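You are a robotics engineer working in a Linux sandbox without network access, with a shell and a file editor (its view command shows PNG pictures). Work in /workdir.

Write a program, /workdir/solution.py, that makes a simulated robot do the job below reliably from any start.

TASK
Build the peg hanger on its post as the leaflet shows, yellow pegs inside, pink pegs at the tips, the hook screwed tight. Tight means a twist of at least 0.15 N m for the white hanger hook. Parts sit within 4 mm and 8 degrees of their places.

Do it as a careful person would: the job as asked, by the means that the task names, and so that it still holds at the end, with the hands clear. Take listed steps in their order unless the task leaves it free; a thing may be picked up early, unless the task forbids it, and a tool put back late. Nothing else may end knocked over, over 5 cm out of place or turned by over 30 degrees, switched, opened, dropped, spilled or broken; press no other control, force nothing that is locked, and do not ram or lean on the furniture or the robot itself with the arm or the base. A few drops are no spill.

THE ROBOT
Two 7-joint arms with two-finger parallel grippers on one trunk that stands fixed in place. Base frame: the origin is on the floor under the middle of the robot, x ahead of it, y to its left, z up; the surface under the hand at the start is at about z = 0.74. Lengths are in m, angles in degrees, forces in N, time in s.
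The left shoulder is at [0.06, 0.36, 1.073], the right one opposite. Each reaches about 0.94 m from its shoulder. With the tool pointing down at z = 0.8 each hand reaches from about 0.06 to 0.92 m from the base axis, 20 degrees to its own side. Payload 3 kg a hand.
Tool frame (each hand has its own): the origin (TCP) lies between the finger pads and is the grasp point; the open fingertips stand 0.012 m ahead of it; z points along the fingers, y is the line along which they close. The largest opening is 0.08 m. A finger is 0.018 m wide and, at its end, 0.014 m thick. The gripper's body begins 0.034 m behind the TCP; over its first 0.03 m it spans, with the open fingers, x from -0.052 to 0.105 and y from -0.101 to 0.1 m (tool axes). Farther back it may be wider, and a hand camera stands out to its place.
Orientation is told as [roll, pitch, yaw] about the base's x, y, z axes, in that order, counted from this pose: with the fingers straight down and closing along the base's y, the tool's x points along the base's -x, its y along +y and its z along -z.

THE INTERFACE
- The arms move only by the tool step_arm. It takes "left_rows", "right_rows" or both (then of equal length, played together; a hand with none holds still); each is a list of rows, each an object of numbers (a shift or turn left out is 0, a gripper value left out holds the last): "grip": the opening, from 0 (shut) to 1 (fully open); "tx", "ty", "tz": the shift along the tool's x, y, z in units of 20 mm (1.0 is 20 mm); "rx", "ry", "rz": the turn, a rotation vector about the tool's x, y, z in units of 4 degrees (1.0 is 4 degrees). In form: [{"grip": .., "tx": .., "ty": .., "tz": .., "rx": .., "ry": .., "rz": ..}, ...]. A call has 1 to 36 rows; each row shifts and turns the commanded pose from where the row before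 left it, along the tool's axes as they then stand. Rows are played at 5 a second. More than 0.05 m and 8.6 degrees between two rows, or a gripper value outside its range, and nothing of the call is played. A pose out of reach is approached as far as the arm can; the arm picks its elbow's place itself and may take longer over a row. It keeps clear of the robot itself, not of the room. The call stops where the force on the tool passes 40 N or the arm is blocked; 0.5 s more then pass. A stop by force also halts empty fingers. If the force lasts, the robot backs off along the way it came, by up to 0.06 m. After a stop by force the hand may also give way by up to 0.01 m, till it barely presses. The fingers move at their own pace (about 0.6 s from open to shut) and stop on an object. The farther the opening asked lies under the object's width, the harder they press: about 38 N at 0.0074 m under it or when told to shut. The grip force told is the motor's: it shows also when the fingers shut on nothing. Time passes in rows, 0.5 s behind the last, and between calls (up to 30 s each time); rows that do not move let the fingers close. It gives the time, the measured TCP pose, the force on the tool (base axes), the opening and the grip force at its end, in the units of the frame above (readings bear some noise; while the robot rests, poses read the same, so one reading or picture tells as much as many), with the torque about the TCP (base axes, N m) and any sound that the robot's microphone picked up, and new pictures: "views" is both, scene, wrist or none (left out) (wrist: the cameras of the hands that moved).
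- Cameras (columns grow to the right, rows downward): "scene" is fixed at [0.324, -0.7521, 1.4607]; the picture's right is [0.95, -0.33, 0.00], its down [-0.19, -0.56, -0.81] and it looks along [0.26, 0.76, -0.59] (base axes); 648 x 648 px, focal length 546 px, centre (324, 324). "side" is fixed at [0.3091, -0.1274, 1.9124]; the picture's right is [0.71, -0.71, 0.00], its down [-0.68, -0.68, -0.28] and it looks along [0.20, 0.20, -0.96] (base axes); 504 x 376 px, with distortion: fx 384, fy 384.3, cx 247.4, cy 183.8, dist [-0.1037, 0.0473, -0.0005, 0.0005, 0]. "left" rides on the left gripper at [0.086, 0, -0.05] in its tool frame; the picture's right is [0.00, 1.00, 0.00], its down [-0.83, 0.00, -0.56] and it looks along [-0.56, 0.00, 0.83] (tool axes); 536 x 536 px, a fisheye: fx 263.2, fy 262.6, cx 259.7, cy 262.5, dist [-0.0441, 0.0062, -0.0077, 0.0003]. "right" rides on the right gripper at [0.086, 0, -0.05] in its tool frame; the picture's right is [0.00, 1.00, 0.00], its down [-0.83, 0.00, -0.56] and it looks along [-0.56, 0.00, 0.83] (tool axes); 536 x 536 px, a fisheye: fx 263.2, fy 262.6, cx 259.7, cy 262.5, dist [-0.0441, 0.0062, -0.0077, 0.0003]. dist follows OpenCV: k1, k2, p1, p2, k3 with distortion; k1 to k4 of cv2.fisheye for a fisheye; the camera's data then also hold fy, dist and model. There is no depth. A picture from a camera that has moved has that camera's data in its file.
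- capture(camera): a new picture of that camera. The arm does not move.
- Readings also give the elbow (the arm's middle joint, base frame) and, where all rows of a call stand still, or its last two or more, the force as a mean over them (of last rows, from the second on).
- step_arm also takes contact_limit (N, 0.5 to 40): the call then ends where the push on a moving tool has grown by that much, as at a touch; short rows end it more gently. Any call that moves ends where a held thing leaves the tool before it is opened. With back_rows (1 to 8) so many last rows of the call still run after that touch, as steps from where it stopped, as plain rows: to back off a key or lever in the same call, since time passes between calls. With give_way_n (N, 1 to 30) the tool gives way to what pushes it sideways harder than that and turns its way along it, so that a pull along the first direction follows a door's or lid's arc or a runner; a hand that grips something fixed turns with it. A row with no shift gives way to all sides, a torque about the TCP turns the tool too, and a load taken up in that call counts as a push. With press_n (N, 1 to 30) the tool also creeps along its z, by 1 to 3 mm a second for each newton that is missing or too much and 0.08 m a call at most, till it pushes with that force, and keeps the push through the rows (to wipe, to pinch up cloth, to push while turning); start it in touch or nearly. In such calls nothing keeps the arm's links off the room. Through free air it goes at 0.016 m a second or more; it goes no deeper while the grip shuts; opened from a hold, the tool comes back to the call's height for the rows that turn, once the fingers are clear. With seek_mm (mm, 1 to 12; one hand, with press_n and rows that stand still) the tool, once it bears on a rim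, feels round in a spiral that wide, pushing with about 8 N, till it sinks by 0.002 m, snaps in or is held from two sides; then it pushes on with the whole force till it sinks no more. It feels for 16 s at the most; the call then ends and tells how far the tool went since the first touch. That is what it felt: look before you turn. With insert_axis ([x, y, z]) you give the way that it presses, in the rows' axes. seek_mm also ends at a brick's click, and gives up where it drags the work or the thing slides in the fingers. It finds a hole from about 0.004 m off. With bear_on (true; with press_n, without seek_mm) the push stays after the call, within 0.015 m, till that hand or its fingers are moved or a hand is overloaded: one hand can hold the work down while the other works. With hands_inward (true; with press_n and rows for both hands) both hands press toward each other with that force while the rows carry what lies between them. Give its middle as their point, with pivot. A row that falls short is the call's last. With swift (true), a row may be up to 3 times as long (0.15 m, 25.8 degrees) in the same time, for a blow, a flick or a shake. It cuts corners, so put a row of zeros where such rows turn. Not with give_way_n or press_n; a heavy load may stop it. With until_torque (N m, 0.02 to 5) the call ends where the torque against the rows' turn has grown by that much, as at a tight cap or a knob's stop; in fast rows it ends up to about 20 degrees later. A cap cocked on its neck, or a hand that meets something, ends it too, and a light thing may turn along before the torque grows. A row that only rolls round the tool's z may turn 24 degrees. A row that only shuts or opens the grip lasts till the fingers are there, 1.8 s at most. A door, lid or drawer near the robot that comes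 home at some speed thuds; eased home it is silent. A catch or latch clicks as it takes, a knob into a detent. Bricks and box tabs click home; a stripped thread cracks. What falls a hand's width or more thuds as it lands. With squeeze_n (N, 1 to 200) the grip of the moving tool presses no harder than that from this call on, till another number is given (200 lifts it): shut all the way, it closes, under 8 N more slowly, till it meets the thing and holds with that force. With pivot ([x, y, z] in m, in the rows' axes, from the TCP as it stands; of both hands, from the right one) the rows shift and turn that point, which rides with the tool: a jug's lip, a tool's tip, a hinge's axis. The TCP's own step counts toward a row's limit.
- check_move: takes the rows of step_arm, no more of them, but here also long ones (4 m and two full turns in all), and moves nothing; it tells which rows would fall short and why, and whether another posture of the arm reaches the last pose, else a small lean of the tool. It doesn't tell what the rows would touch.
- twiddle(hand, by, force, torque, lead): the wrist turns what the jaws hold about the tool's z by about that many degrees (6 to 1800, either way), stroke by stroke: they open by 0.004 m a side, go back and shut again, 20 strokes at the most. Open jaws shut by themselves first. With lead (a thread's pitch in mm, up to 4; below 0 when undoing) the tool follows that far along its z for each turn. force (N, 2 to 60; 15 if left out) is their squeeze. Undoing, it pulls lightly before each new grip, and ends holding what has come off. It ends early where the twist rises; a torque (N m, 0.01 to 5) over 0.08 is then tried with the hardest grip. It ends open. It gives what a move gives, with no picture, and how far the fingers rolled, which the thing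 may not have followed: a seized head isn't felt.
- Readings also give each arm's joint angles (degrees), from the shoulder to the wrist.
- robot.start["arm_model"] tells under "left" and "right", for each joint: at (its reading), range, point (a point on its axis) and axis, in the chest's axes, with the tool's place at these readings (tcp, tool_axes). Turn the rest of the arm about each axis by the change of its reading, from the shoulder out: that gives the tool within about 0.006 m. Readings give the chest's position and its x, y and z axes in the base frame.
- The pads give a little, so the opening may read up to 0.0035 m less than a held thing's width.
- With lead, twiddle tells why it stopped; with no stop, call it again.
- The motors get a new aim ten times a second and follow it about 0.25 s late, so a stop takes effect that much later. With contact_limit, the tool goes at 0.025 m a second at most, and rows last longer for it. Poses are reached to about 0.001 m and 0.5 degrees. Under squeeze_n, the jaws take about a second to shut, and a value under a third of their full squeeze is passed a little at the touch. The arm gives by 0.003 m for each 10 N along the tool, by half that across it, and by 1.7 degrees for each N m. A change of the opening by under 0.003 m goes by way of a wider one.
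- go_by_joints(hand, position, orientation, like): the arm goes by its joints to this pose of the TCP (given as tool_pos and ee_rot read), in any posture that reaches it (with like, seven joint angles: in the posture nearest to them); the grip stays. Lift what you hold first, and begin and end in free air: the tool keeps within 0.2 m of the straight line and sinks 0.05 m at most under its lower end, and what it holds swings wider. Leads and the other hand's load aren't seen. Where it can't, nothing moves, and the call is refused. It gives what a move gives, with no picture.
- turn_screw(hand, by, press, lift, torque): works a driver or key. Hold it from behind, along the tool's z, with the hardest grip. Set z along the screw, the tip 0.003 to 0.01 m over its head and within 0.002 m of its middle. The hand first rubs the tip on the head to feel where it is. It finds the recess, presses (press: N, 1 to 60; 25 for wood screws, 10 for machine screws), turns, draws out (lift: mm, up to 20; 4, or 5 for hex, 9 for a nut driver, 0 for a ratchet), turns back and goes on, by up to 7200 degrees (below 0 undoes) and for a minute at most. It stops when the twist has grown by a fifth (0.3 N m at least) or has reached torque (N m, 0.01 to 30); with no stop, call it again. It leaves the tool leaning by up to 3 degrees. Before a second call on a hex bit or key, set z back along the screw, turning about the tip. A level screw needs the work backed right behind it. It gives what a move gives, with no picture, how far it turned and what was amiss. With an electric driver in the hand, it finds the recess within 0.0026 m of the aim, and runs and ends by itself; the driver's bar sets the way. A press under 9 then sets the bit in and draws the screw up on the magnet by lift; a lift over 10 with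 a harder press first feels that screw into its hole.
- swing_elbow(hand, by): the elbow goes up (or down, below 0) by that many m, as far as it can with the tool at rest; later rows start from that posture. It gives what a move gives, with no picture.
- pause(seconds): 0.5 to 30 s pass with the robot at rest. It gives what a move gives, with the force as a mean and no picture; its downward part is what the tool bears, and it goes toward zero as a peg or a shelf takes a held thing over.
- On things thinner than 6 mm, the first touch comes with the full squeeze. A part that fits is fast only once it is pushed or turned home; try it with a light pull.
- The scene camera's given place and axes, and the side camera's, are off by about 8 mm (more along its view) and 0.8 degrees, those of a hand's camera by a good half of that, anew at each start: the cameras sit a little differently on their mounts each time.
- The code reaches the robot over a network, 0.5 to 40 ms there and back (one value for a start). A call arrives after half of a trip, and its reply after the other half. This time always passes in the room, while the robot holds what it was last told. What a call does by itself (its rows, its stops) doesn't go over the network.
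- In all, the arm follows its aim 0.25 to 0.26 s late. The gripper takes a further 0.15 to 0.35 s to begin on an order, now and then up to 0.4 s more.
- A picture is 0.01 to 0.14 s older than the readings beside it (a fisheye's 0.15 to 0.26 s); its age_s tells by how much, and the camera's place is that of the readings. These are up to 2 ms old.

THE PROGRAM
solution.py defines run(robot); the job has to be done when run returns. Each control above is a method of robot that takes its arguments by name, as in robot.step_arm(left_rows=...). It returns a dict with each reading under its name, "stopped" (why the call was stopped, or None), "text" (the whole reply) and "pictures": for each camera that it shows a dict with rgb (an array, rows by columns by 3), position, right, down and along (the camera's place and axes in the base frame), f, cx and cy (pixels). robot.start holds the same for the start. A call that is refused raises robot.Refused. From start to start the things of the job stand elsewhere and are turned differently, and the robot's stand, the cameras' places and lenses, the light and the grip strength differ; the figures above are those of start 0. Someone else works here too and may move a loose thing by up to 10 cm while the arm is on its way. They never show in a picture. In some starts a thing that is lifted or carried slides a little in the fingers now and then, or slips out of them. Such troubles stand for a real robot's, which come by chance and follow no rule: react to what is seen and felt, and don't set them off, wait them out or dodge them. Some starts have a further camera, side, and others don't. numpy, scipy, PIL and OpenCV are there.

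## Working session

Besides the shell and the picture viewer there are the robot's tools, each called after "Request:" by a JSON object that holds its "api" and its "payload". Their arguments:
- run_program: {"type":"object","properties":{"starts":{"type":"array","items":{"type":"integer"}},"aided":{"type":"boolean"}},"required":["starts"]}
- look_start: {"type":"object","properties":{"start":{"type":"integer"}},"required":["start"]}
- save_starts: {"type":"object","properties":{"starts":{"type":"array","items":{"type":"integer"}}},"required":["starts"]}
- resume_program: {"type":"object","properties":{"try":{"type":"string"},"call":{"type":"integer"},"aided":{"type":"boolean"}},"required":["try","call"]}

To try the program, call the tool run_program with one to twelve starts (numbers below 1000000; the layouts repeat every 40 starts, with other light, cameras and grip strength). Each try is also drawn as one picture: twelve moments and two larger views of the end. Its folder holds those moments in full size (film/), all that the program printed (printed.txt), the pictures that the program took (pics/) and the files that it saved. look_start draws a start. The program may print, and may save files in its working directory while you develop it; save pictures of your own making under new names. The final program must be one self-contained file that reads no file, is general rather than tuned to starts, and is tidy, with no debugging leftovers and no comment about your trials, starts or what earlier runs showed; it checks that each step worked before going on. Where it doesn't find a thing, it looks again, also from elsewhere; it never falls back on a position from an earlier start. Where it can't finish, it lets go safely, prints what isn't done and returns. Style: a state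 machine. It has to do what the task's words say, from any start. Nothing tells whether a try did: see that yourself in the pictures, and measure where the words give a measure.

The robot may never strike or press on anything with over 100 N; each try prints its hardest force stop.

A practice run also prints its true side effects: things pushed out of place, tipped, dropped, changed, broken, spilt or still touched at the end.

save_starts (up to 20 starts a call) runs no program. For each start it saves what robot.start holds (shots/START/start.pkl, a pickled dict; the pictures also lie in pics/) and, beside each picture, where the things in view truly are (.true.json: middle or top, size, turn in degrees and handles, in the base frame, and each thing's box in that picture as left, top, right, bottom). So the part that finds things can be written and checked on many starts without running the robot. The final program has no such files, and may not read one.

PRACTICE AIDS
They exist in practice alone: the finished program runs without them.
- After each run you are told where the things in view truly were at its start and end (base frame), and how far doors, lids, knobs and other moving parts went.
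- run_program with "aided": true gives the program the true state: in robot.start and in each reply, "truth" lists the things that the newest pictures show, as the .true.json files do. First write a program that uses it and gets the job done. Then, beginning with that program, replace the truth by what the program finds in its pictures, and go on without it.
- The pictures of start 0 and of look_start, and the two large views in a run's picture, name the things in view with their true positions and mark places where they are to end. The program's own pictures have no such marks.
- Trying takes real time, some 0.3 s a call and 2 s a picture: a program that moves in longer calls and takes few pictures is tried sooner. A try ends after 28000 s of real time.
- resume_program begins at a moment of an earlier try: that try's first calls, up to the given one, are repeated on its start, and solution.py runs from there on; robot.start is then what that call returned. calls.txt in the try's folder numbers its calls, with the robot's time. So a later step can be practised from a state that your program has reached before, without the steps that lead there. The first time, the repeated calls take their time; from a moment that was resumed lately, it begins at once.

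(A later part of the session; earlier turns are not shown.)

```bash
cd /workdir; wc -l src/* dev/*.py; cat src/10_basics.py src/20_shapes.py
```

```text
   111 src/10_basics.py
   254 src/20_shapes.py
   398 src/30_vision.py
   295 src/40_hand.py
   237 src/50_plan.py
   370 src/55_model.py
   453 src/60_job.py
    41 dev/base.py
    17 dev/build.py
    23 dev/col.py
     6 dev/ed.py
   124 dev/fit0.py
    20 dev/g1.py
    50 dev/harness.py
    31 dev/ik.py
    67 dev/lib.py
    14 dev/o1.py
    24 dev/post.py
    63 dev/sim.py
    19 dev/t1.py
    14 dev/t10.py
    15 dev/t11.py
    14 dev/t12.py
    23 dev/t13.py
    10 dev/t14.py
    13 dev/t15.py
    10 dev/t16.py
    15 dev/t2.py
    16 dev/t3.py
    14 dev/t4.py
    12 dev/t5.py
    11 dev/t6.py
     8 dev/t7.py
    13 dev/t8.py
    18 dev/t9.py
    29 dev/view.py
    31 dev/why.py
    25 dev/x_a.py
    13 dev/x_b.py
     8 dev/x_survey.py
  2929 total
"""Builds the peg hanger on its post: hub, six arms, hook, yellow pegs, pink pegs.

The hand cameras are calibrated on the post and find every part by fitting its outline.
A state machine (class Job) then takes one part at a time from where it lies to its seat.
Lengths are in metres and angles in degrees; shapes are drawn in millimetres.
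"""
import collections
import contextlib
import functools
import itertools

import cv2
import numpy as np
from scipy.ndimage import gaussian_filter, gaussian_filter1d, label, maximum_filter1d
from scipy.optimize import least_squares
from scipy.spatial import ConvexHull
from scipy.spatial.transform import Rotation

MM = 0.001
TABLE = 0.74
EYE = np.eye(4)
DOWN = np.diag([-1.0, 1.0, -1.0, 1.0])


class Setback(Exception):
    """A step did not work; the job goes on from a fresh look."""


# ---------------------------------------------------------------- poses (4 x 4 matrices)

def shift(x=0.0, y=0.0, z=0.0):
    pose = np.eye(4)
    pose[:3, 3] = x, y, z
    return pose


def turn(x=0.0, y=0.0, z=0.0):
    """The turn by a rotation vector."""
    pose = np.eye(4)
    pose[:3, :3] = cv2.Rodrigues(np.radians([x, y, z]))[0]
    return pose


def swing(start, end):
    """The least turn that takes one direction to another."""
    hinge = np.cross(start, end) + [1e-9, 0, 0]
    return turn(*unit(hinge) * np.degrees(np.arctan2(norm(hinge), np.dot(start, end))))


def framed(origin, axes):
    pose = shift(*origin)
    pose[:3, :3] = Rotation.from_matrix(np.transpose(axes)).as_matrix()
    return pose


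def inverse(pose):
    back = np.eye(4)
    back[:3, :3] = pose[:3, :3].T
    back[:3, 3] = -pose[:3, 3] @ pose[:3, :3]
    return back


def carried(pose, points):
    return np.asarray(points) @ pose[:3, :3].T + pose[:3, 3]


def spot(pose):
    return pose[:3, 3]


def rotation_of(pose):
    return Rotation.from_matrix(pose[:3, :3]).as_rotvec(degrees=True)


def yaw_of(pose):
    return np.degrees(np.arctan2(pose[1, 0], pose[0, 0]))


def lean_of(pose):
    return np.degrees(np.arccos(np.clip(pose[2, 2], -1, 1)))


def raised(pose, height):
    return shift(z=height) @ pose


def nudged(pose, by):
    """The pose after a shift (mm) and a turn in its own axes."""
    return pose @ shift(*np.multiply(by[:3], MM)) @ turn(*by[3:6])


def apart(one, other):
    """The distance and the angle between two poses."""
    step = inverse(one) @ other
    return norm(spot(step)), norm(rotation_of(step))


def norm(vectors):
    return np.linalg.norm(vectors, axis=-1)


def unit(vectors):
    return vectors / (norm(vectors)[..., None] + 1e-12)


def wrapped(angle, period=360.0):
    return (angle + period / 2) % period - period / 2


def first(item):
    return item[0]


# ---------------------------------------------------------------- shapes

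class Shape:
    """A thing as convex solids, with the edges that a camera can see of it."""

    def __init__(self, name, colour, period=360, spacing=3.0):
        self.name, self.colour, self.period, self.spacing = name, colour, period, spacing
        self.edges = np.zeros((0, 7))
        self.cloud = np.zeros((0, 3))
        self.solids, self.corners = [], []

    def line(self, start, end, radius=0.0):
        """Samples of a straight edge or, with a radius, of the axis of a rod."""
        start, end = np.array(start, float), np.array(end, float)
        length = norm(end - start)
        count = int(np.clip(length / self.spacing, 1, 20))
        margin = min(1.5, length / 4)
        along = margin + (np.arange(count) + 0.5) / count * (length - 2 * margin)
        way = unit(end - start)
        self.samples(start + along[:, None] * way, np.tile(way, (count, 1)), radius)

    def samples(self, points, ways, radius=0.0):
        rows = np.c_[points * MM, ways, np.full(len(points), radius * MM)]
        self.edges = np.r_[self.edges, rows]

    def rim(self, outline, z):
        for start, end in zip(outline, np.roll(outline, 1, 0)):
            self.line([*start, z], [*end, z])

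    def solid(self, outline, bottom, top, at=EYE):
        """An upright prism over a counterclockwise outline."""
        sides = np.roll(outline, -1, 0) - outline
        flat = unit(np.c_[sides[:, 1], -sides[:, 0], np.zeros(len(sides))])
        normals = np.r_[flat, [[0, 0, 1], [0, 0, -1]]] @ at[:3, :3].T
        depths = np.r_[(flat[:, :2] * outline).sum(1), top, -bottom] * MM + normals @ spot(at)
        corners = carried(at, stacked(outline, [bottom, top]) * MM)
        self.corners.append(corners)
        self.solids.append((normals, depths, corners.mean(0), norm(corners - corners.mean(0)).max()))
        ring = np.concatenate([np.linspace(start, start + side, int(norm(side) // 7) + 1, False)
                               for start, side in zip(outline, sides)])
        middle = outline.mean(0)
        scales = np.linspace(0, 1, int(norm(outline - middle).min() // 9) + 1, False)[1:]
        lid = [middle[None]] + [middle + (ring[::round(1.6 / scale)] - middle) * scale for scale in scales]
        levels = np.linspace(bottom, top, int((top - bottom) // 12) + 2)
        points = np.r_[stacked(ring, levels), stacked(np.concatenate(lid), [top])]
        self.cloud = np.r_[self.cloud, carried(at, points * MM)]

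    def prism(self, outline, bottom, top):
        self.rim(outline, bottom)
        self.rim(outline, top)
        for corner in outline:
            self.line([*corner, bottom], [*corner, top])
        self.solid(outline, bottom, top)

    def cylinder(self, radius, bottom, top):
        circle = polygon(radius, int(12 + 1.2 * radius))
        ways = unit(np.c_[-circle[:, 1], circle[:, 0], np.zeros(len(circle))])
        for z in (bottom, top):
            self.samples(stacked(circle, [z]), ways)
        if top - bottom > 6:
            self.line([0, 0, bottom], [0, 0, top], radius)
        self.solid(polygon(radius, 32 if radius > 20 else 12), bottom, top)

    def wire(self, path, radius):
        """A round wire along a path of (x, z) points."""
        for (x0, z0), (x1, z1) in zip(path, path[1:]):
            self.line([x0, 0, z0], [x1, 0, z1], radius)
            at = shift(x0 * MM, 0, z0 * MM) @ turn(y=np.degrees(np.arctan2(x1 - x0, z1 - z0)))
            self.solid(polygon(0.9 * radius, 6), 0, np.hypot(x1 - x0, z1 - z0), at)

    def outline(self, eye):
        """Edge points and their directions, as seen from an eye in the shape's frame."""
        points, ways, radii = self.edges[:, :3], self.edges[:, 3:6], self.edges[:, 6:]
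        rods = radii[:, 0] > 0
        across = np.cross(ways[rods], eye - points[rods])
        sine = np.minimum(radii[rods] / norm(across)[:, None], 0.9)
        side = radii[rods] * np.sqrt(1 - sine ** 2) * unit(across)
        front = points[rods] + radii[rods] * sine * np.cross(unit(across), ways[rods])
        return (np.r_[points[~rods], front + side, front - side],
                np.r_[ways[~rods], ways[rods], ways[rods]])

    def hides(self, points, eye, skin=0.0):
        """Which points the solids, grown by a skin, hide from the eye."""
        hidden = np.zeros(len(points), bool)
        rays = eye - points
        ways = unit(rays)
        for normals, depths, middle, size in self.solids:
            sight = eye - middle
            near = np.flatnonzero(sight @ sight - (ways @ sight) ** 2 < (size + 2 * MM) ** 2)
            if len(near):
                rate = rays[near] @ normals.T + 1e-15
                where = (depths + skin - points[near] @ normals.T) / rate
                enters, leaves = np.where(rate > 0, 0, where).max(1), np.where(rate > 0, where, 1).min(1)
                hidden[near] |= np.maximum(enters, 0) < np.minimum(leaves, 1)
        return hidden

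    def rests(self):
        """The poses in which the shape lies low and steady on the plane z = 0."""
        planes = np.unique(ConvexHull(np.concatenate(self.corners)).equations.round(5), axis=0)
        centre = np.average([corners.mean(0) for corners in self.corners], 0,
                            [ConvexHull(corners).volume for corners in self.corners])
        heights = -(planes[:, :3] @ centre + planes[:, 3])
        steady = ((centre + planes[:, :3] * heights[:, None]) @ planes[:, :3].T + planes[:, 3]).max(1) < 1e-5
        return [shift(z=-plane[3]) @ swing(plane[:3], [0, 0, -1]) for plane in planes[steady & (heights < 0.02)]]

    @property
    def middle(self):
        return (self.cloud.min(0) + self.cloud.max(0)) / 2

    @property
    def foot(self):
        """The point of the shape's axis that enters a seat first."""
        return np.array([0, 0, self.cloud[:, 2].min()])

    def boxes(self):
        """The solids' bounding boxes, as lowest and highest corners."""
        return np.array([[corners.min(0), corners.max(0)] for corners in self.corners])


def polygon(radius, count):
    angles = np.arange(count) * 2 * np.pi / count
    return radius * np.c_[np.cos(angles), np.sin(angles)]


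def oblong(length, width, x=0.0, y=0.0):
    return np.array([[-1, -1], [1, -1], [1, 1], [-1, 1]]) * [length / 2, width / 2] + [x, y]


def stacked(outline, levels):
    return np.concatenate([np.c_[outline, np.full(len(outline), z)] for z in levels])


def post_shape():
    shape = Shape("post", "grey", 90)
    shape.prism(oblong(100, 100), 0, 5)
    shape.cylinder(14, 5, 73.6)
    shape.cylinder(46.8, 73.6, 77.6)
    shape.prism(polygon(9.25, 6), 77.6, 88)
    return shape


def spigot_shape():
    """The hexagon on top of the post."""
    shape = Shape("spigot", "grey", 60)
    shape.prism(polygon(9.25, 6), 77.6, 88)
    return shape


def hub_shape():
    shape = Shape("hub", "white", 60)
    shape.cylinder(46, 0, 14)
    shape.cylinder(50, 14, 18)
    shape.cylinder(10, 18, 34)
    shape.cylinder(5.7, 34, 50)
    for angle in range(0, 360, 60):
        shape.prism(oblong(14, 6, 36) @ turn(z=angle)[:2, :2].T, 18, 34.6)
        shape.rim(oblong(11, 3, 36) @ turn(z=angle)[:2, :2].T, 36)
    return shape


def arm_shape():
    """The origin is under the socket; x runs to the tip."""
    shape = Shape("arm", "blue", spacing=2.0)
    shape.prism(oblong(21, 16, 0.1), 0, 20)
    shape.prism(oblong(111.4, 16, 66.3), 0, 9.8)
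    shape.rim(oblong(14.5, 6.5), 20)
    for x in SLOTS.values():
        shape.rim(oblong(14.8, 9.7, x), 9.8)
    return shape


def hook_shape():
    shape = Shape("hook", "white")
    shape.cylinder(45, 0, 4.4)
    shape.cylinder(15, 4.4, 24.3)
    arc = np.radians(np.linspace(-15, 235, 21))
    shape.wire(np.c_[20.7 * np.cos(arc), RING + 20.7 * np.sin(arc)], 4.35)
    shape.wire([[0, 24.3], [0, 38]], 4.35)
    return shape


def peg_shape(colour):
    """The origin is under the head; the shank points down."""
    shape = Shape(colour + " peg", colour, 180, 1.5)
    shape.prism(oblong(20.2, 14), 0.4, 9.6)
    shape.solid(oblong(12, 8.5), -47, 0.4)
    shape.solid(oblong(8, 8.5), -58.5, -47)
    shape.rim(oblong(8, 8.5), -58.5)
    for x, y in oblong(2, 8.5):
        shape.line([6.75 * x, y, 0], [6 * x, y, -47])
        shape.line([6 * x, y, -47], [4 * x, y, -58.5])
    return shape


def rack_shape():
    shape = Shape("rack", None, 180, 6.0)
    shape.solid(oblong(184, 150), 0, RACK_TOP)
    return shape


@functools.cache
def rack_top_shape(filled):
    """The rack's top, with peg heads in the holes that are filled."""
    shape = Shape("rack's top", "yellow or pink", 180 if all(filled) else 360, 6.0)
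    shape.rim(oblong(184, 150), RACK_TOP)
    for hole, full in zip(HOLES, filled):
        if full:
            shape.prism(oblong(14, 20.2, *spot(hole)[:2] / MM), RACK_TOP + 0.4, RACK_TOP + 9.6)
        else:
            shape.rim(oblong(9.7, 14.8, *spot(hole)[:2] / MM), RACK_TOP)
    return shape


def leaflet_shape():
    """A leaning sheet on a flat foot; the origin is under the middle of its lower edge."""
    shape = Shape("leaflet", "white", spacing=12.0)
    corners = carried(SHEET, stacked(oblong(297, 420, 148.5), [0]) * MM) / MM
    for start, end in zip(corners, np.roll(corners, 1, 0)):
        shape.line(start, end)
    shape.solid(oblong(297, 420, 148.5), -2, 0, SHEET)
    shape.solid(oblong(195, 420, 102), 0, 3)
    return shape


SHEET = shift(z=7 * MM) @ turn(y=-60)
SLOTS = {"yellow": 60.1, "pink": 108.2}
RING = 69.7
RACK_TOP = 63.0
HOLES = [shift(x * 46.1 * MM, y * 50 * MM, RACK_TOP * MM) @ turn(z=90)
         for x in (-1.5, -0.5, 0.5, 1.5) for y in (-1, 0, 1)]
POST, HUB, ARM, HOOK = post_shape(), hub_shape(), arm_shape(), hook_shape()
SPIGOT, RACK, LEAFLET = spigot_shape(), rack_shape(), leaflet_shape()
PEGS = {colour: peg_shape(colour) for colour in SLOTS}


class Part:
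    """A thing where it is believed to be, and the seat that it is in, if any."""

    def __init__(self, shape, pose, seat=None):
        self.shape, self.pose, self.seat = shape, pose, seat

    @property
    def middle(self):
        return carried(self.pose, self.shape.middle)

    def points(self):
        return carried(self.pose, self.shape.cloud)

    def hides(self, points, eye, skin):
        back = inverse(self.pose)
        return self.shape.hides(carried(back, points), carried(back, eye), skin)
```

```bash
cd /workdir; cat src/30_vision.py
```

```text
# ---------------------------------------------------------------- pictures

MOUNT = shift(0.086, 0, -0.05) @ turn(y=-34.25) @ turn(z=90)


def gripper_shape(width):
    """The fingers and the body of a gripper, in the tool's frame."""
    shape = Shape("gripper", None)
    shape.solid(oblong(46, 206), -60, -34)
    for side in (-1, 1):
        for inner, outer, back, front in ((0, 14, -6, 12), (2, 20, -14, -6), (6, 26, -34, -14)):
            middle = side * (width / MM + inner + outer) / 2
            shape.solid(oblong(19 if front > 0 else 22, outer - inner, 0, middle), back, front)
    return shape


def ramp(value, middle, half):
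    return np.clip((value - middle) / half, -1, 1)


class View:
    """A picture of a hand camera, with the hand as it then stood."""

    def __init__(self, picture, hand):
        self.lens = {key: picture[key] for key in ("f", "fy", "cx", "cy", "dist")}
        self.image = picture["rgb"].astype(np.float32)
        self.hand, self.tool = hand, hand.pose
        self.gripper = Part(gripper_shape(hand.width), hand.pose)
        logs = np.log(cv2.GaussianBlur(self.image, (0, 0), 0.7) + 6)
        self.tone = np.dstack([logs[..., 1], logs[..., 0] - logs[..., 1], logs[..., 2] - logs[..., 1]])
        self.wood = self.table_tone()

    @property
    def camera(self):
        return self.tool @ self.hand.mount

    def project(self, points, camera=None):
        local = carried(inverse(self.camera if camera is None else camera), points)
        off_axis = norm(local[..., :2]) + 1e-12
        angle = np.minimum(np.arctan2(off_axis, local[..., 2]), 1.4)
        bent = angle * np.polyval([*self.lens["dist"][::-1], 1], angle ** 2)
        return (local[..., :2] * (bent / off_axis)[..., None] * [self.lens["f"], self.lens["fy"]]
                + [self.lens["cx"], self.lens["cy"]])

    def shows(self, points, camera=None):
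        """Which points lie in the picture and are not behind the gripper."""
        camera = self.camera if camera is None else camera
        inside = norm(self.project(points, camera) - [self.lens["cx"], self.lens["cy"]]) < 0.95 * self.lens["f"]
        inside[inside] = ~self.gripper.hides(points[inside], spot(camera), 1.2 * MM)
        return inside

    def table_tone(self):
        """Brightness, redness and blueness of the wood that the picture shows."""
        points = np.mgrid[0.34:0.9:0.015, -0.45:0.5:0.015, TABLE:TABLE:1j].reshape(3, -1).T
        points = points[self.shows(points)]
        points = points[np.argsort(norm(points - spot(self.camera)))[:1200]]
        tones = sample(self.tone, self.project(points)[None])[0]
        if self.hand.wood is None:
            return np.median(tones, 0)
        alike = tones[norm(tones[:, 1:] - self.hand.wood[1:]) < 0.12]
        return np.median(alike, 0) if len(alike) > 60 else self.hand.wood

    def likeness(self, colour, pixels):
        """From -1 to 1: how much these pixels have the colour."""
        light, red, blue = np.moveaxis(sample(self.tone, pixels) - self.wood, -1, 0)
        tests = {
            "blue": [ramp(blue - red, 0.72, 0.2), ramp(-red, 0.2, 0.1)],
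            "grey": [ramp(blue - red - 0.25 * light, 0.32, 0.1), ramp(red - blue, -0.95, 0.15)],
            "white": [ramp(light + 0.7 * (blue - red), 0.3, 0.2), ramp(red - blue, -0.55, 0.1),
                      ramp(-red, 0.03, 0.05), ramp(blue, -0.05, 0.08)],
            "yellow": [ramp(-blue - 0.7 * red, 0.3, 0.15), ramp(red, -0.4, 0.1)],
            "pink": [ramp(blue + red, 0.45, 0.15), ramp(red, 0.1, 0.1), ramp(blue, 0.15, 0.1)],
        }
        return np.max([np.min(tests[name], 0) for name in colour.split(" or ")], 0)

    def edges_near(self, pixels, normals, radius, colour):
        """For each pixel, the offset along its normal to the best edge and that edge's strength.

        An edge of a brightly coloured thing must have that colour on one side.
        """
        steps = np.arange(-radius - 2, radius + 2.01, 0.5)
        lines = pixels[:, None] + steps[:, None] * normals[:, None]
        along = normals[:, None, ::-1] * [1, -1]
        profile = sum(sample(self.image, lines + k * along, cv2.INTER_CUBIC) for k in (-1, 0, 1)) / 3
        slope = 2 * norm(gaussian_filter1d(profile, 1.2, axis=1, order=1))
        inner, reach = slope[:, 1:-1], steps[1:-1] / radius
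        peaks = (inner > slope[:, 2:]) & (inner >= slope[:, :-2]) & (abs(reach) <= 1)
        if colour in ("blue", "yellow", "pink"):
            peaks &= maximum_filter1d(self.likeness(colour, lines), 9, axis=1)[:, 1:-1] > -0.5
        merit = peaks * np.sqrt(inner) * np.exp(-reach ** 2)
        best, rows = merit.argmax(1) + 1, np.arange(len(pixels))
        before, top, after = (slope[rows, best + k] for k in (-1, 0, 1))
        offsets = steps[best] + 0.25 * (before - after) / np.minimum(before - 2 * top + after, -1e-6)
        return offsets, top * peaks.any(1)


def sample(image, pixels, how=cv2.INTER_LINEAR):
    return cv2.remap(image, np.ascontiguousarray(pixels, np.float32), None, how)


# ---------------------------------------------------------------- fitting outlines

COARSE = (8, 5, 3, 2, 1.5, 1.5)
FINE = (4, 2.5, 1.5, 1.5)


def align(shape, views, locate, spreads, radii, others=(), start=0.0):
    """Fits a shape's edges to the views.

    locate(values, view) gives the camera's and the shape's pose; spreads tells how far
    each value may stray from zero. Returns the values and the share of edges that match.
    """
    spreads = np.array(spreads, float)
    free = np.flatnonzero(spreads)
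    values, prior = np.zeros(len(spreads)) + start, np.diag(spreads[free] ** -2)
    for radius in radii:
        terms = [edge_terms(shape, view, locate, values, free, radius, others) for view in views]
        slopes, offsets, weights = (np.concatenate(column) for column in zip(*terms))
        if np.count_nonzero(weights) < 8:
            return values, 0.0
        step = np.zeros(len(free))
        for _ in range(8):
            misses = offsets - slopes @ step
            trust = weights / (1 + (misses / max(radius / 4, 0.35)) ** 2)
            step = np.linalg.solve(slopes.T @ (slopes * trust[:, None]) + prior,
                                   slopes.T @ (trust * offsets) - prior @ values[free])
        values[free] += step
    return values, np.sum((weights > 0) & (abs(misses) < 0.7)) / (len(weights) + 4)


def edge_terms(shape, view, locate, values, free, radius, others):
    camera, pose = locate(values, view)
    eye = carried(inverse(pose), spot(camera))
    points, ways = shape.outline(eye)
    seen = ~shape.hides(points, eye, -0.15 * MM) & view.shows(carried(pose, points), camera)
    for other in others:
        seen[seen] = ~other.hides(carried(pose, points[seen]), spot(camera), 0.0)
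    if not seen.any():
        return np.zeros((0, len(free))), np.zeros(0), np.zeros(0)
    points, ways = points[seen], ways[seen]
    pixels = view.project(carried(pose, points), camera)
    normals = unit(view.project(carried(pose, points + 1e-4 * ways), camera) - pixels)[:, ::-1] * [-1, 1]
    offsets, strengths = view.edges_near(pixels, normals, radius, shape.colour)
    slopes = []
    for probe in 0.01 * np.eye(len(values))[free]:
        camera, pose = locate(values + probe, view)
        slopes.append(((view.project(carried(pose, points), camera) - pixels) * normals).sum(1) / 0.01)
    return np.transpose(slopes), offsets, (strengths > 4) * np.minimum(strengths / 20, 1)


def fit(shape, pose, views, spreads, radii=COARSE, others=(), axes=None, rounds=0):
    """The pose at which the shape matches the views best, and how well it does.

    The spreads (mm and degrees) count along the given axes, else along the shape's own.
    In each further round the fit starts anew from poses around the best one so far.
    """
    axes = pose if axes is None else axes
    relative, spreads = inverse(axes) @ pose, np.array(spreads, float)

    def attempt(start):
        values, match = align(shape, views, lambda values, view: (view.camera, nudged(axes, values) @ relative),
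                              spreads, radii, others, start)
        return match - 0.012 * np.sum((values / (spreads + 1e-9)) ** 2), match, values

    best, steps = attempt(0.0), np.diag(1.3 * spreads)[spreads >= 1.5]
    for _ in range(rounds):
        rival = max((attempt(best[2] + step) for step in np.r_[steps, -steps, np.zeros((1, 6))]), key=first)
        if rival[0] < best[0] + 0.02:
            break
        best = rival
    return nudged(axes, best[2]) @ relative, best[1]


def calibrate(hand, post, views):
    """Sets how the hand's camera sits; returns the post's pose and how well all views agree.

    A post that stands square to the robot, as far as the views can tell, is taken to be square.
    """
    sightings = []
    for view in views:
        chart = Chart(view, POST.colour, spot(post)[:2] - 0.2, spot(post)[:2] + 0.2, TABLE, ())
        pose, match = fit(POST, chart.best_shift(POST, post, 0.03)[1], [view], (5, 5, 6, 0, 0, 2))
        if match > LIKELY:
            sightings.append((view, carried(inverse(view.camera) @ pose, POST.middle)))
    if len(sightings) < 3:
        return post, 0.0
    skew = wrapped(yaw_of(post), 90)
    square = abs(skew) < 3.5
    post = post @ turn(z=-skew * square)
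    spreads = np.array([5, 5, 5, 0.5, 0.5, 0.5, 10, 10, 1e-3, 1e-3, 1e-3, 1e-3 if square else 1])

    def locate(values, view):
        return view.tool @ nudged(MOUNT, values[:6]), nudged(post, values[6:])

    def misses(values):
        places = [(carried(camera, point), carried(pose, POST.middle))
                  for view, point in sightings for camera, pose in [locate(values, view)]]
        return np.r_[np.diff(places, axis=1).ravel() / MM, values / spreads]

    rough = least_squares(misses, np.zeros(12), loss="soft_l1").x
    fine, match = align(POST, views, lambda values, view: locate(rough + values, view), spreads, COARSE[1:])
    hand.mount = nudged(MOUNT, (rough + fine)[:6])
    log("calib", hand.side, len(sightings), rough.round(2), (rough + fine).round(2), round(match, 2))  #DEV
    return nudged(post, (rough + fine)[6:]), match


# ---------------------------------------------------------------- searching

ON_TABLE = (5, 5, 0, 0, 0, 6)


class Chart:
    """How much of a colour a view shows over a patch of a level plane."""

    def __init__(self, view, colour, low, high, level, others, cell=2 * MM):
        self.low, self.level, self.cell, self.eye = np.array(low), level, cell, spot(view.camera)
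        counts = np.ceil((np.array(high) - low) / cell / 3).astype(int) * 3
        self.points = np.dstack([*np.indices(counts) * cell + self.low[:, None, None], np.full(counts, level)])
        coarse = self.points[1::3, 1::3].reshape(-1, 3)
        seen = view.shows(coarse)
        for other in others:
            seen[seen] = ~other.hides(coarse[seen], self.eye, MM)
        self.seen = np.kron(seen.reshape(counts // 3), np.ones((3, 3), bool))
        self.values = np.float32(self.seen * (view.likeness(colour, view.project(self.points)) + 1) / 2)

    def shadow(self, shape, pose):
        """The corners of each solid as the eye sees them on the plane, in cells."""
        polygons = []
        for corners in shape.corners:
            rays = carried(pose, corners) - self.eye
            ground = self.eye[:2] + rays[:, :2] * (self.level - self.eye[2]) / np.minimum(rays[:, 2:], -0.02)
            polygons.append((ground - self.low) / self.cell)
        return polygons

    def best_shift(self, shape, pose, radius):
        """Shifts the pose to where the shape's silhouette covers the colour best."""
        polygons, slack, band = self.shadow(shape, pose), int(radius / self.cell), 4
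        corner = np.floor(np.concatenate(polygons).min(0)).astype(int) - band - 1
        size = np.ceil(np.concatenate(polygons).max(0)).astype(int) + band + 2 - corner
        if size.max() > 300:
            return 0.0, pose
        inside = painted([polygon - corner for polygon in polygons], size)
        around = cv2.dilate(inside, np.ones((2 * band + 1,) * 2)) - inside
        crop = np.float32([[1, 0, slack - corner[1]], [0, 1, slack - corner[0]]])
        window = cv2.warpAffine(self.values, crop, tuple(int(n) for n in size[::-1] + 2 * slack))
        scores = cv2.matchTemplate(window, inside / inside.sum() - around / around.sum(), cv2.TM_CCORR)
        cells = np.subtract(np.unravel_index(scores.argmax(), scores.shape), slack)
        nearer = (self.eye[2] - carried(pose, shape.middle)[2]) / (self.eye[2] - self.level)
        return scores.max(), shift(*cells * self.cell * nearer) @ pose

    def erase(self, shape, pose):
        self.values *= 1 - cv2.dilate(painted(self.shadow(shape, pose), self.values.shape), np.ones((5, 5)))


def painted(polygons, size):
    image = np.zeros(size, np.uint8)
    for points in polygons:
        cv2.fillConvexPoly(image, cv2.convexHull(np.int32(points[:, ::-1] * 16)), 1, shift=4)
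    return np.float32(image)


def search(view, shape, low, high, others=(), rests=(EYE,), level=TABLE, most=1):
    """Finds things of this shape in an area; returns their merits and poses, the best first."""
    chart = Chart(view, shape.colour, np.subtract(low, 0.08), np.add(high, 0.08), level, others)
    extent = np.ptp(shape.cloud, axis=0)
    scale = np.sqrt(np.prod(np.sort(extent)[1:])) / 3.5 / chart.cell
    allowed = np.float32(((chart.points[..., :2] > low) & (chart.points[..., :2] < high)).all(-1))
    found = []
    for _ in range(most + 3):
        blobs = cv2.GaussianBlur(chart.values, (0, 0), scale) - cv2.GaussianBlur(chart.values, (0, 0), 2 * scale)
        row, column = np.unravel_index((blobs * allowed).argmax(), blobs.shape)
        if (blobs * allowed).max() < 0.03 or sum(merit > SURE for merit, _ in found) >= most:
            break
        merit, pose = best_pose(view, chart, shape, chart.points[row, column], rests, others)
        cv2.circle(allowed, (int(column), int(row)), int(2 * scale), 0, -1)
        if merit > LIKELY:
            chart.erase(shape, pose)
            found.append((merit, pose))
    return sorted(found, key=lambda item: -item[0])[:most]


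def best_pose(view, chart, shape, seed, rests, others):
    """Tries the shape in every rest and heading near a seed point."""
    step = 6 if np.ptp(shape.cloud[:, 0]) > 0.12 else 15
    radius = max(0.05, np.ptp(shape.cloud[:, 1]) - 0.02)
    seed = seed + (chart.eye - seed) * shape.middle[2] / (chart.eye[2] - seed[2])
    guesses = []
    for rest in rests:
        centred = shift(*-carried(rest, shape.middle)[:2]) @ rest
        for yaw in range(0, shape.period if lean_of(rest) < 1 else 360, step):
            guesses.append(chart.best_shift(shape, shift(*seed[:2], chart.level) @ turn(z=yaw) @ centred, radius))
    guesses.sort(key=lambda guess: -guess[0])
    tried, best = [], (0.0, None)
    for score, guess in guesses:
        if len(tried) == 2 + 2 * len(rests) or score < max(0.2, 0.7 * guesses[0][0]):
            break
        if all(apart(guess, other)[1] > 14 for other in tried):
            tried.append(guess)
            best = max(best, appraise(shape, guess, [view], [chart], ON_TABLE, others), key=first)
    return best


def appraise(shape, guess, views, charts, spreads, others):
    """Fits a guess; returns its merit, by edges and by colour, and the pose."""
    middle = carried(guess, shape.middle)
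    near = [other for other in others if norm(other.middle - middle) < 0.3]
    pose, match = fit(shape, guess, views, spreads, COARSE[1:], near, shift(*middle))
    return match * (0.5 + 0.5 * np.median([chart.best_shift(shape, pose, 0)[0] for chart in charts])), pose


SURE, LIKELY = 0.5, 0.25


class Hull:
    """The cells of the space over a place that several views show in a colour that nothing known explains."""

    CELL, COUNTS = 4 * MM, (110, 110, 36)

    def __init__(self, views, colour, place, things):
        self.low = np.array([*place[:2] - np.multiply(self.COUNTS[:2], self.CELL / 2), TABLE + self.CELL / 2])
        points = (np.indices(self.COUNTS, np.float32).reshape(3, -1).T * self.CELL + self.low)
        votes = np.array([self.votes(view, colour, points, things) for view in views])
        likely = np.flatnonzero((votes > 0).sum(0) >= 1)
        for view, cast in zip(views, votes):
            seen = view.shows(points[likely])
            for thing in things:
                seen[seen] = ~thing.hides(points[likely[seen]], spot(view.camera), MM)
            cast[likely[~seen]] = 0
        self.score = gaussian_filter(votes.sum(0).reshape(self.COUNTS), 0.7, mode="nearest")
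        self.solid = (((votes > 0).sum(0) >= 2) & (votes.min(0) > -0.5)).reshape(self.COUNTS)

    @staticmethod
    def votes(view, colour, points, things):
        likeness = view.likeness(colour, np.dstack(np.indices(view.image.shape[:2])[::-1]))
        known = [view.project(carried(thing.pose, corners))[:, ::-1]
                 for thing in things if thing.shape.colour == colour for corners in thing.shape.corners]
        likeness[cv2.dilate(painted(known, likeness.shape), np.ones((7, 7))) > 0] = 0
        return sample(np.float32(likeness), view.project(points).reshape(Hull.COUNTS[0], -1, 2)).ravel()

    def lumps(self, most):
        """The cells of the largest lumps."""
        labels = label(gaussian_filter(np.float32(self.solid), 1.5) > 0.04)[0] * self.solid
        sizes = np.bincount(labels.ravel())[1:]
        return [np.argwhere(labels == index + 1) * self.CELL + self.low
                for index in np.argsort(-sizes)[:most] if sizes[index] > 12]

    def guesses(self, shape, lump, count):
        """Different poses in which the shape lies well within the colour around a lump."""
        cloud = shape.cloud[::len(shape.cloud) // 50 + 1] - shape.cloud.mean(0)
        turns = Rotation.random(5000, random_state=0).as_matrix()
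        turned = np.einsum("rij,pj->rpi", turns, cloud)
        best, places = np.full(len(turns), -np.inf), np.zeros((len(turns), 3))
        for step in itertools.product((-6, 0, 6), (-6, 0, 6), (-16, -8, 0)):
            middles = np.tile(lump.mean(0) + np.multiply(step, MM), (len(turns), 1))
            middles[:, 2] = np.maximum(middles[:, 2], TABLE - 2 * MM - turned[..., 2].min(1))
            cells = np.rint((turned + middles[:, None] - self.low) / self.CELL).astype(int)
            scores = self.score[tuple(np.clip(cells, 0, np.subtract(self.COUNTS, 1)).T)].mean(0)
            places[scores > best], best = middles[scores > best], np.maximum(best, scores)
        poses = []
        for index in np.argsort(-best)[:300]:
            pose = framed(places[index], turns[index].T) @ shift(*-shape.cloud.mean(0))
            alike = [pose @ turn(z=yaw) for yaw in range(0, 360, shape.period)]
            if len(poses) < count and all(apart(twin, other)[1] > 28 for twin in alike for other in poses):
                poses.append(pose)
        return poses


def laid_down(shape, pose, levels):
    """The poses near this one in which the shape rests on a plane at one of the levels."""
    middle, poses = carried(pose, shape.middle), []
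    for rest, level in itertools.product(shape.rests, levels):
        righting = swing(pose[:3, :3] @ rest[2, :3], [0, 0, 1])
        height = level + carried(rest, shape.middle)[2]
        if lean_of(righting) < 35 and abs(height - middle[2]) < 0.015:
            poses.append(shift(*middle[:2], height) @ righting @ shift(*-middle) @ pose)
    return poses


def search_around(views, shape, place, things, levels):
    """Finds things of this shape near a place, however they lie; returns merits and poses.

    A pose that rests on one of the levels is preferred to one that leans on something.
    """
    low, high = place[:2] - 0.2, place[:2] + 0.2
    charts = [Chart(view, shape.colour, low - 0.15, high + 0.15, TABLE, things) for view in views]
    resting = [pose for view in views for _, pose in search(view, shape, low, high, things, shape.rests)]
    hull, leaning = Hull(views, shape.colour, place, things), []
    for lump in hull.lumps(2):
        guesses = hull.guesses(shape, lump, 40)
        guesses.sort(key=lambda pose: -sum(chart.best_shift(shape, pose, 0)[0] for chart in charts))
        fits = sorted((appraise(shape, pose, views, charts, (5, 5, 5, 10, 10, 10), things) for pose in guesses[:12]), key=first)
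        resting += [pose for _, near in fits[-3:] for pose in laid_down(shape, near, levels)]
        leaning += [(0.85 * merit, pose) for merit, pose in fits[-1:]]
    found = leaning + [appraise(shape, pose, views, charts, ON_TABLE, things) for pose in resting]
    log("  around", shape.name, len(leaning), [(round(float(m), 2), say(P)) for m, P in found])  #DEV
    return found
```

```bash
cd /workdir; cat src/40_hand.py
```

```text
# ---------------------------------------------------------------- the hands

ROW_KEYS = ("tx", "ty", "tz", "rx", "ry", "rz")
FULL_OPENING = 0.08
REACH = (0.26, 0.708)
ROLL_LIMIT = 152


class Dropped(Setback):
    """The held part has left the fingers."""


class Rig:
    """The robot and its newest readings."""

    def __init__(self, robot):
        self.robot, self.readings = robot, robot.start

    def call(self, control, **arguments):
        try:
            self.readings = getattr(self.robot, control)(**arguments)
        except self.robot.Refused as refusal:
            raise Setback(f"{control} was refused: {refusal}") from None
        return self.readings["stopped"]


class Linkage:
    """An arm's joints. Like the robot, it follows a path with the least joint motion."""

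    def __init__(self, model, chest):
        self.zero, self.ranges = np.array(model["at"]), np.array(model["range"])
        self.points, self.axes = carried(chest, model["point"]), unit(np.array(model["axis"]) @ chest[:3, :3].T)
        self.tool = chest @ framed(model["tcp"], model["tool_axes"])

    def frames(self, joints):
        """The tool's pose, the joints' places and the Jacobian."""
        moved, points, axes = EYE, [], []
        for point, axis, angle in zip(self.points, self.axes, joints - self.zero):
            points.append(carried(moved, point))
            axes.append(moved[:3, :3] @ axis)
            moved = moved @ shift(*point) @ turn(*axis * angle) @ shift(*-point)
        tool = moved @ self.tool
        return tool, np.array(points), np.c_[np.cross(axes, spot(tool) - points), axes].T

    def follow(self, joints, pose):
        for share in (0.5, 1, 1):
            tool, _, jacobian = self.frames(joints)
            miss = np.r_[spot(pose) - spot(tool), np.radians(rotation_of(pose @ inverse(tool)))]
            step = jacobian.T @ np.linalg.solve(jacobian @ jacobian.T + 1e-4 * np.eye(6), miss)
            joints = joints + share * np.degrees(step)
        return joints

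    def swings(self, joints, way):
        """The postures that the elbow passes as it swings one way with the tool at rest."""
        tool, postures, last = self.frames(joints)[0], [], way * np.array([1, 0, -1, 0, 1, 0, 0])
        for _ in range(10):
            idle = np.linalg.svd(self.frames(joints)[2])[2][-1]
            last = idle * np.sign(idle @ last)
            joints = self.follow(joints + 15 * last, tool)
            postures.append(joints)
        return postures

    def unease(self, joints, poses, wall):
        """Over 1 where, along the poses, the elbow leans far, nears the wall or a joint nears its end."""
        worst = 0.0
        for pose in poses:
            joints = self.follow(joints, pose)
            shoulder, elbow, wrist = self.frames(joints)[1][[0, 3, 4]]
            side = unit(np.cross(wrist - shoulder, [0, 0, 1]))
            lean = abs(side @ (elbow - shoulder)) / (norm(np.cross(elbow - shoulder, unit(wrist - shoulder))) + 0.03)
            spare = np.delete(np.minimum(joints - self.ranges[:, 0], self.ranges[:, 1] - joints), 3).min()
            worst = max(worst, lean / 0.45, abs(joints[[0, 2]]).max() / 95, (20 - spare) / 12,
                        (elbow[1] - wall + 0.16) / 0.045)
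        return worst


class Hand:
    """One arm with its gripper and camera. The aim is the pose last asked of it."""

    def __init__(self, rig, side):
        self.rig, self.side = rig, side
        self.sign = 1 if side == "left" else -1
        start = rig.readings
        self.linkage = Linkage(start["arm_model"][side], framed(start["chest position"], start["chest axes"]))
        self.shoulder = self.linkage.points[0]
        self.mount, self.wood, self.aim = MOUNT, None, self.pose
        self.load, self.hold, self.tare, self.active = None, None, np.zeros(3), True

    def reading(self, name):
        return np.array(self.rig.readings[f"{self.side}_{name}"])

    @property
    def pose(self):
        pose = shift(*self.reading("tool_pos"))
        pose[:3, :3] = Rotation.from_euler("xyz", self.reading("ee_rot"), degrees=True).as_matrix()
        return pose @ DOWN

    @property
    def width(self):
        return float(self.reading("gripper_width"))

    @property
    def force(self):
        """The force on the tool; a steady mean if the hand has just rested."""
        return self.reading("mean force" if f"{self.side}_mean force" in self.rig.readings else "wrist_force")

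    def wrist(self, tool):
        """Where the wrist is for a tool pose, and the last joint's turn from mid-range."""
        axis = tool[:3, 2]
        knuckle = spot(tool) - 0.2104 * axis
        ray = knuckle - self.shoulder
        outward = unit(ray - (ray @ axis) * axis)
        roll = np.degrees(np.arctan2(-outward @ tool[:3, 1], -outward @ tool[:3, 0]))
        return knuckle - 0.088 * outward, wrapped(roll + 45 * self.sign)

    def strain(self, tool):
        """Zero for an easy pose, growing toward the arm's limits, infinite beyond them."""
        wrist, roll = self.wrist(tool)
        stretch = norm(wrist - self.shoulder)
        if not REACH[0] < stretch < REACH[1] or abs(roll) > ROLL_LIMIT:
            return np.inf
        return max(0.0, stretch - REACH[1] + 0.04) / 0.02 + max(0.0, abs(roll) - ROLL_LIMIT + 20) / 20

    def within_reach(self, tool):
        wrist, roll = self.wrist(tool)
        return REACH[0] - 0.01 < norm(wrist - self.shoulder) < REACH[1] + 0.006 and abs(roll) < ROLL_LIMIT + 8

    def attitude(self, tool):
        """A pose as position, lean and a heading that is counted within the wrist's range."""
        hinge = np.cross([0, 0, -1], tool[:3, 2])
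        lean = unit(hinge) * lean_of(tool @ DOWN)
        heading = yaw_of(turn(*-lean) @ tool @ DOWN)
        ray = spot(tool) - self.shoulder
        expected = np.degrees(np.arctan2(ray[1], ray[0])) + self.wrist(tool)[1] - 45 * self.sign
        return np.r_[spot(tool), lean, expected + wrapped(heading - expected)]

    def line(self, start, end, stride=0.04, twist=7.5):
        """The poses along the straight way from one pose to another."""
        states = self.attitude(start), self.attitude(end)
        change = states[1] - states[0]
        count = int(max(norm(change[:3]) / stride, np.hypot(norm(change[3:6]), change[6]) / twist) + 0.999)
        return [shift(*state[:3]) @ turn(*state[3:6]) @ turn(z=state[6]) @ DOWN
                for state in np.linspace(*states, max(count, 1) + 1)[1:]]

    def play(self, poses, opening=None, **options):
        """Goes through the poses; returns why it was stopped, if it was."""
        for done in range(0, len(poses), 36):
            rows = []
            for pose in poses[done:done + 36]:
                step = inverse(self.aim) @ pose
                rows.append(dict(zip(ROW_KEYS, np.r_[spot(step) / 0.02, rotation_of(step) / 4].round(5).tolist())))
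                self.aim = pose
            if opening is not None:
                rows[0]["grip"] = float(opening / FULL_OPENING)
            stopped = self.rig.call("step_arm", **{self.side + "_rows": rows}, **options)
            distance, angle = apart(self.aim, self.pose)
            if not stopped and (distance > 4 * MM or angle > 1.5): log("  SHORT", round(distance / MM, 1), round(angle, 1), [l[:150] for l in self.rig.readings["text"].split("\n") if not l.startswith(("left_", "right_", "chest", "time"))])  #DEV
            if stopped or distance > 4 * MM or angle > 1.5:
                self.aim = self.pose
            self.check_load()
            if stopped:
                return stopped
        return None

    def check_load(self):
        if self.load is not None and self.width < 3 * MM:
            raise Dropped(f"the {self.load.shape.name} slipped out")

    def fly(self, poses, opening=None):
        """Goes through poses in free air."""
        stopped = self.play(poses, opening)
        if stopped or apart(self.pose, poses[-1])[0] > 0.012:
            raise Setback(f"the {self.side} hand did not arrive ({stopped})")

    def go(self, goal, opening=None, stride=0.04):
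        self.fly(self.line(self.aim, goal, stride), opening)

    def travel(self, space, goal, opening=None):
        """Goes to a goal by a free way, and stops to set the elbow where it would drift too far."""
        width = opening or self.width
        corners = [self.aim, *space.route(self, goal, width)]
        poses = [pose for start, end in zip(corners, corners[1:]) for pose in self.line(start, end)]

        def unease(joints, count):
            return self.linkage.unease(joints, [self.aim, *poses, raised(goal, -0.04)][:count + 2], space.walls[1])

        def roomy(pose):
            return space.travel_gap(self, pose, width) > 0.02

        while poses:
            joints, count = self.reading("joint angles"), len(poses)
            if unease(joints, count) > 1:
                count = next((n for n in range(6 if roomy(self.aim) else 1, count) if roomy(poses[n - 1])), count)
                if roomy(self.aim) and unease(joints, count + 2) > 1:
                    self.swing_elbow(lambda posture: unease(posture, count + 4))
            self.fly(poses[:count], opening)
            del poses[:count]

    def swing_elbow(self, unease):
        joints = self.reading("joint angles")
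        swings = [self.linkage.swings(joints, way) for way in (1, -1)]
        options = [swing[:count] for swing in swings for count in range(1, len(swing) + 1)]
        best = min([[joints]] + options, key=lambda postures: unease(postures[-1]) + 0.02 * len(postures))
        log("swing", self.side, len(best), round(unease(joints), 2), round(unease(best[-1]), 2))  #DEV
        for posture in best[::-3][::-1]:
            self.rig.call("go_by_joints", hand=self.side, like=posture.tolist(),
                          position=self.reading("tool_pos").tolist(), orientation=self.reading("ee_rot").tolist())
        self.aim = self.pose

    def feel(self, goal, stride, limit):
        """Goes to a goal unless it touches something on the way; returns whether it did."""
        for _ in range(2):
            if not self.play(self.line(self.aim, goal, stride), contact_limit=limit):
                return False
            if norm(self.push()) > 0.8:
                break
        return True

    def push(self):
        """The steady force on the tool, beyond what it bore in free air."""
        self.rest()
        return self.force - self.tare

    def corrected(self, target, point):
        """The aim that brings a point of the tool most of the way to where it is at the target."""
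        miss = carried(target, point) - carried(self.pose, point)
        skew = rotation_of(target @ inverse(self.pose))
        pivot = shift(*carried(self.aim, point))
        return shift(*miss * [0.8, 0.8, 1]) @ pivot @ turn(*0.7 * skew) @ inverse(pivot) @ self.aim

    def settle(self, target, point=(0, 0, 0), tolerance=0.35 * MM):
        for _ in range(4):
            miss = carried(target, point) - carried(self.pose, point)
            if norm(miss * [1, 1, 0.3]) < tolerance and apart(target, self.pose)[1] < 0.6:
                break
            self.play(self.line(self.aim, self.corrected(target, point)))

    def slide(self, target, point, heights, limit):
        """Goes to each of these heights (mm) over a target, which gives way to a push from the side.

        Returns whether something stopped it.
        """
        for height in heights:
            miss, push = carried(self.pose, point) - carried(target, point), (self.force - self.tare) * [1, 1, 0]
            if norm(push) > 2:
                target = shift(*unit(push) * (unit(push) @ miss + 0.15 * MM * norm(push))) @ target
            stride = MM if abs(miss[2] / MM - height) < 8.5 else 3 * MM
            touched = self.feel(self.corrected(raised(target, height * MM), point), stride, limit)
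            log("    slide", round(height, 1), ((carried(self.pose, point) - carried(target, point)) / MM).round(1), (self.force - self.tare).round(1), touched)  #DEV
            if touched or abs(self.force[2] - self.tare[2]) > limit + 1:
                return True
        return False

    def draw_out(self, height):
        """Lifts the load, unless something comes up with it; returns whether it came free."""
        start, heights = self.pose, np.linspace(0, height / MM, int(height / 0.012) + 2)[1:]
        return not any(self.slide(start, (0, 0, 0), [height], 4) or self.push()[2] < -1.3 for height in heights)

    def roll(self, angle, stride, **options):
        """Turns about the tool's axis, clockwise as seen from behind; returns whether it was stopped."""
        angles = np.linspace(0, angle, int(abs(angle) / stride + 0.999) + 1)[1:]
        return self.play([self.aim @ turn(z=angle) for angle in angles], **options) is not None

    def seek(self):
        """Feels round for the way in, then pushes home."""
        down = (self.aim[:3, :3].T @ [0, 0, -1]).tolist()
        self.rig.call("step_arm", **{self.side + "_rows": [{}] * 3}, press_n=3, seek_mm=3, insert_axis=down)
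        self.aim = self.pose
        self.check_load()

    def rub(self, step):
        """Moves along the table while the fingertips press down."""
        down = (self.aim[:3, :3].T @ [0, 0, -1]).tolist()
        way = self.line(self.aim, shift(*step) @ self.aim, 4 * MM)
        self.play([self.aim] * 3 + way, press_n=4, insert_axis=down)
        self.aim = self.pose

    def grip(self, opening):
        self.rig.call("step_arm", **{self.side + "_rows": [{"grip": float(opening / FULL_OPENING)}]})

    def rest(self):
        self.rig.call("pause", seconds=0.5)
        self.check_load()

    def look(self):
        self.rest()
        if self.load is not None:
            self.load.pose = self.pose @ self.hold
        self.tare = self.force
        view = View(self.rig.robot.capture(camera=self.side)["pictures"][self.side], self)
        if self.wood is None:
            self.wood = view.wood
        return view
```

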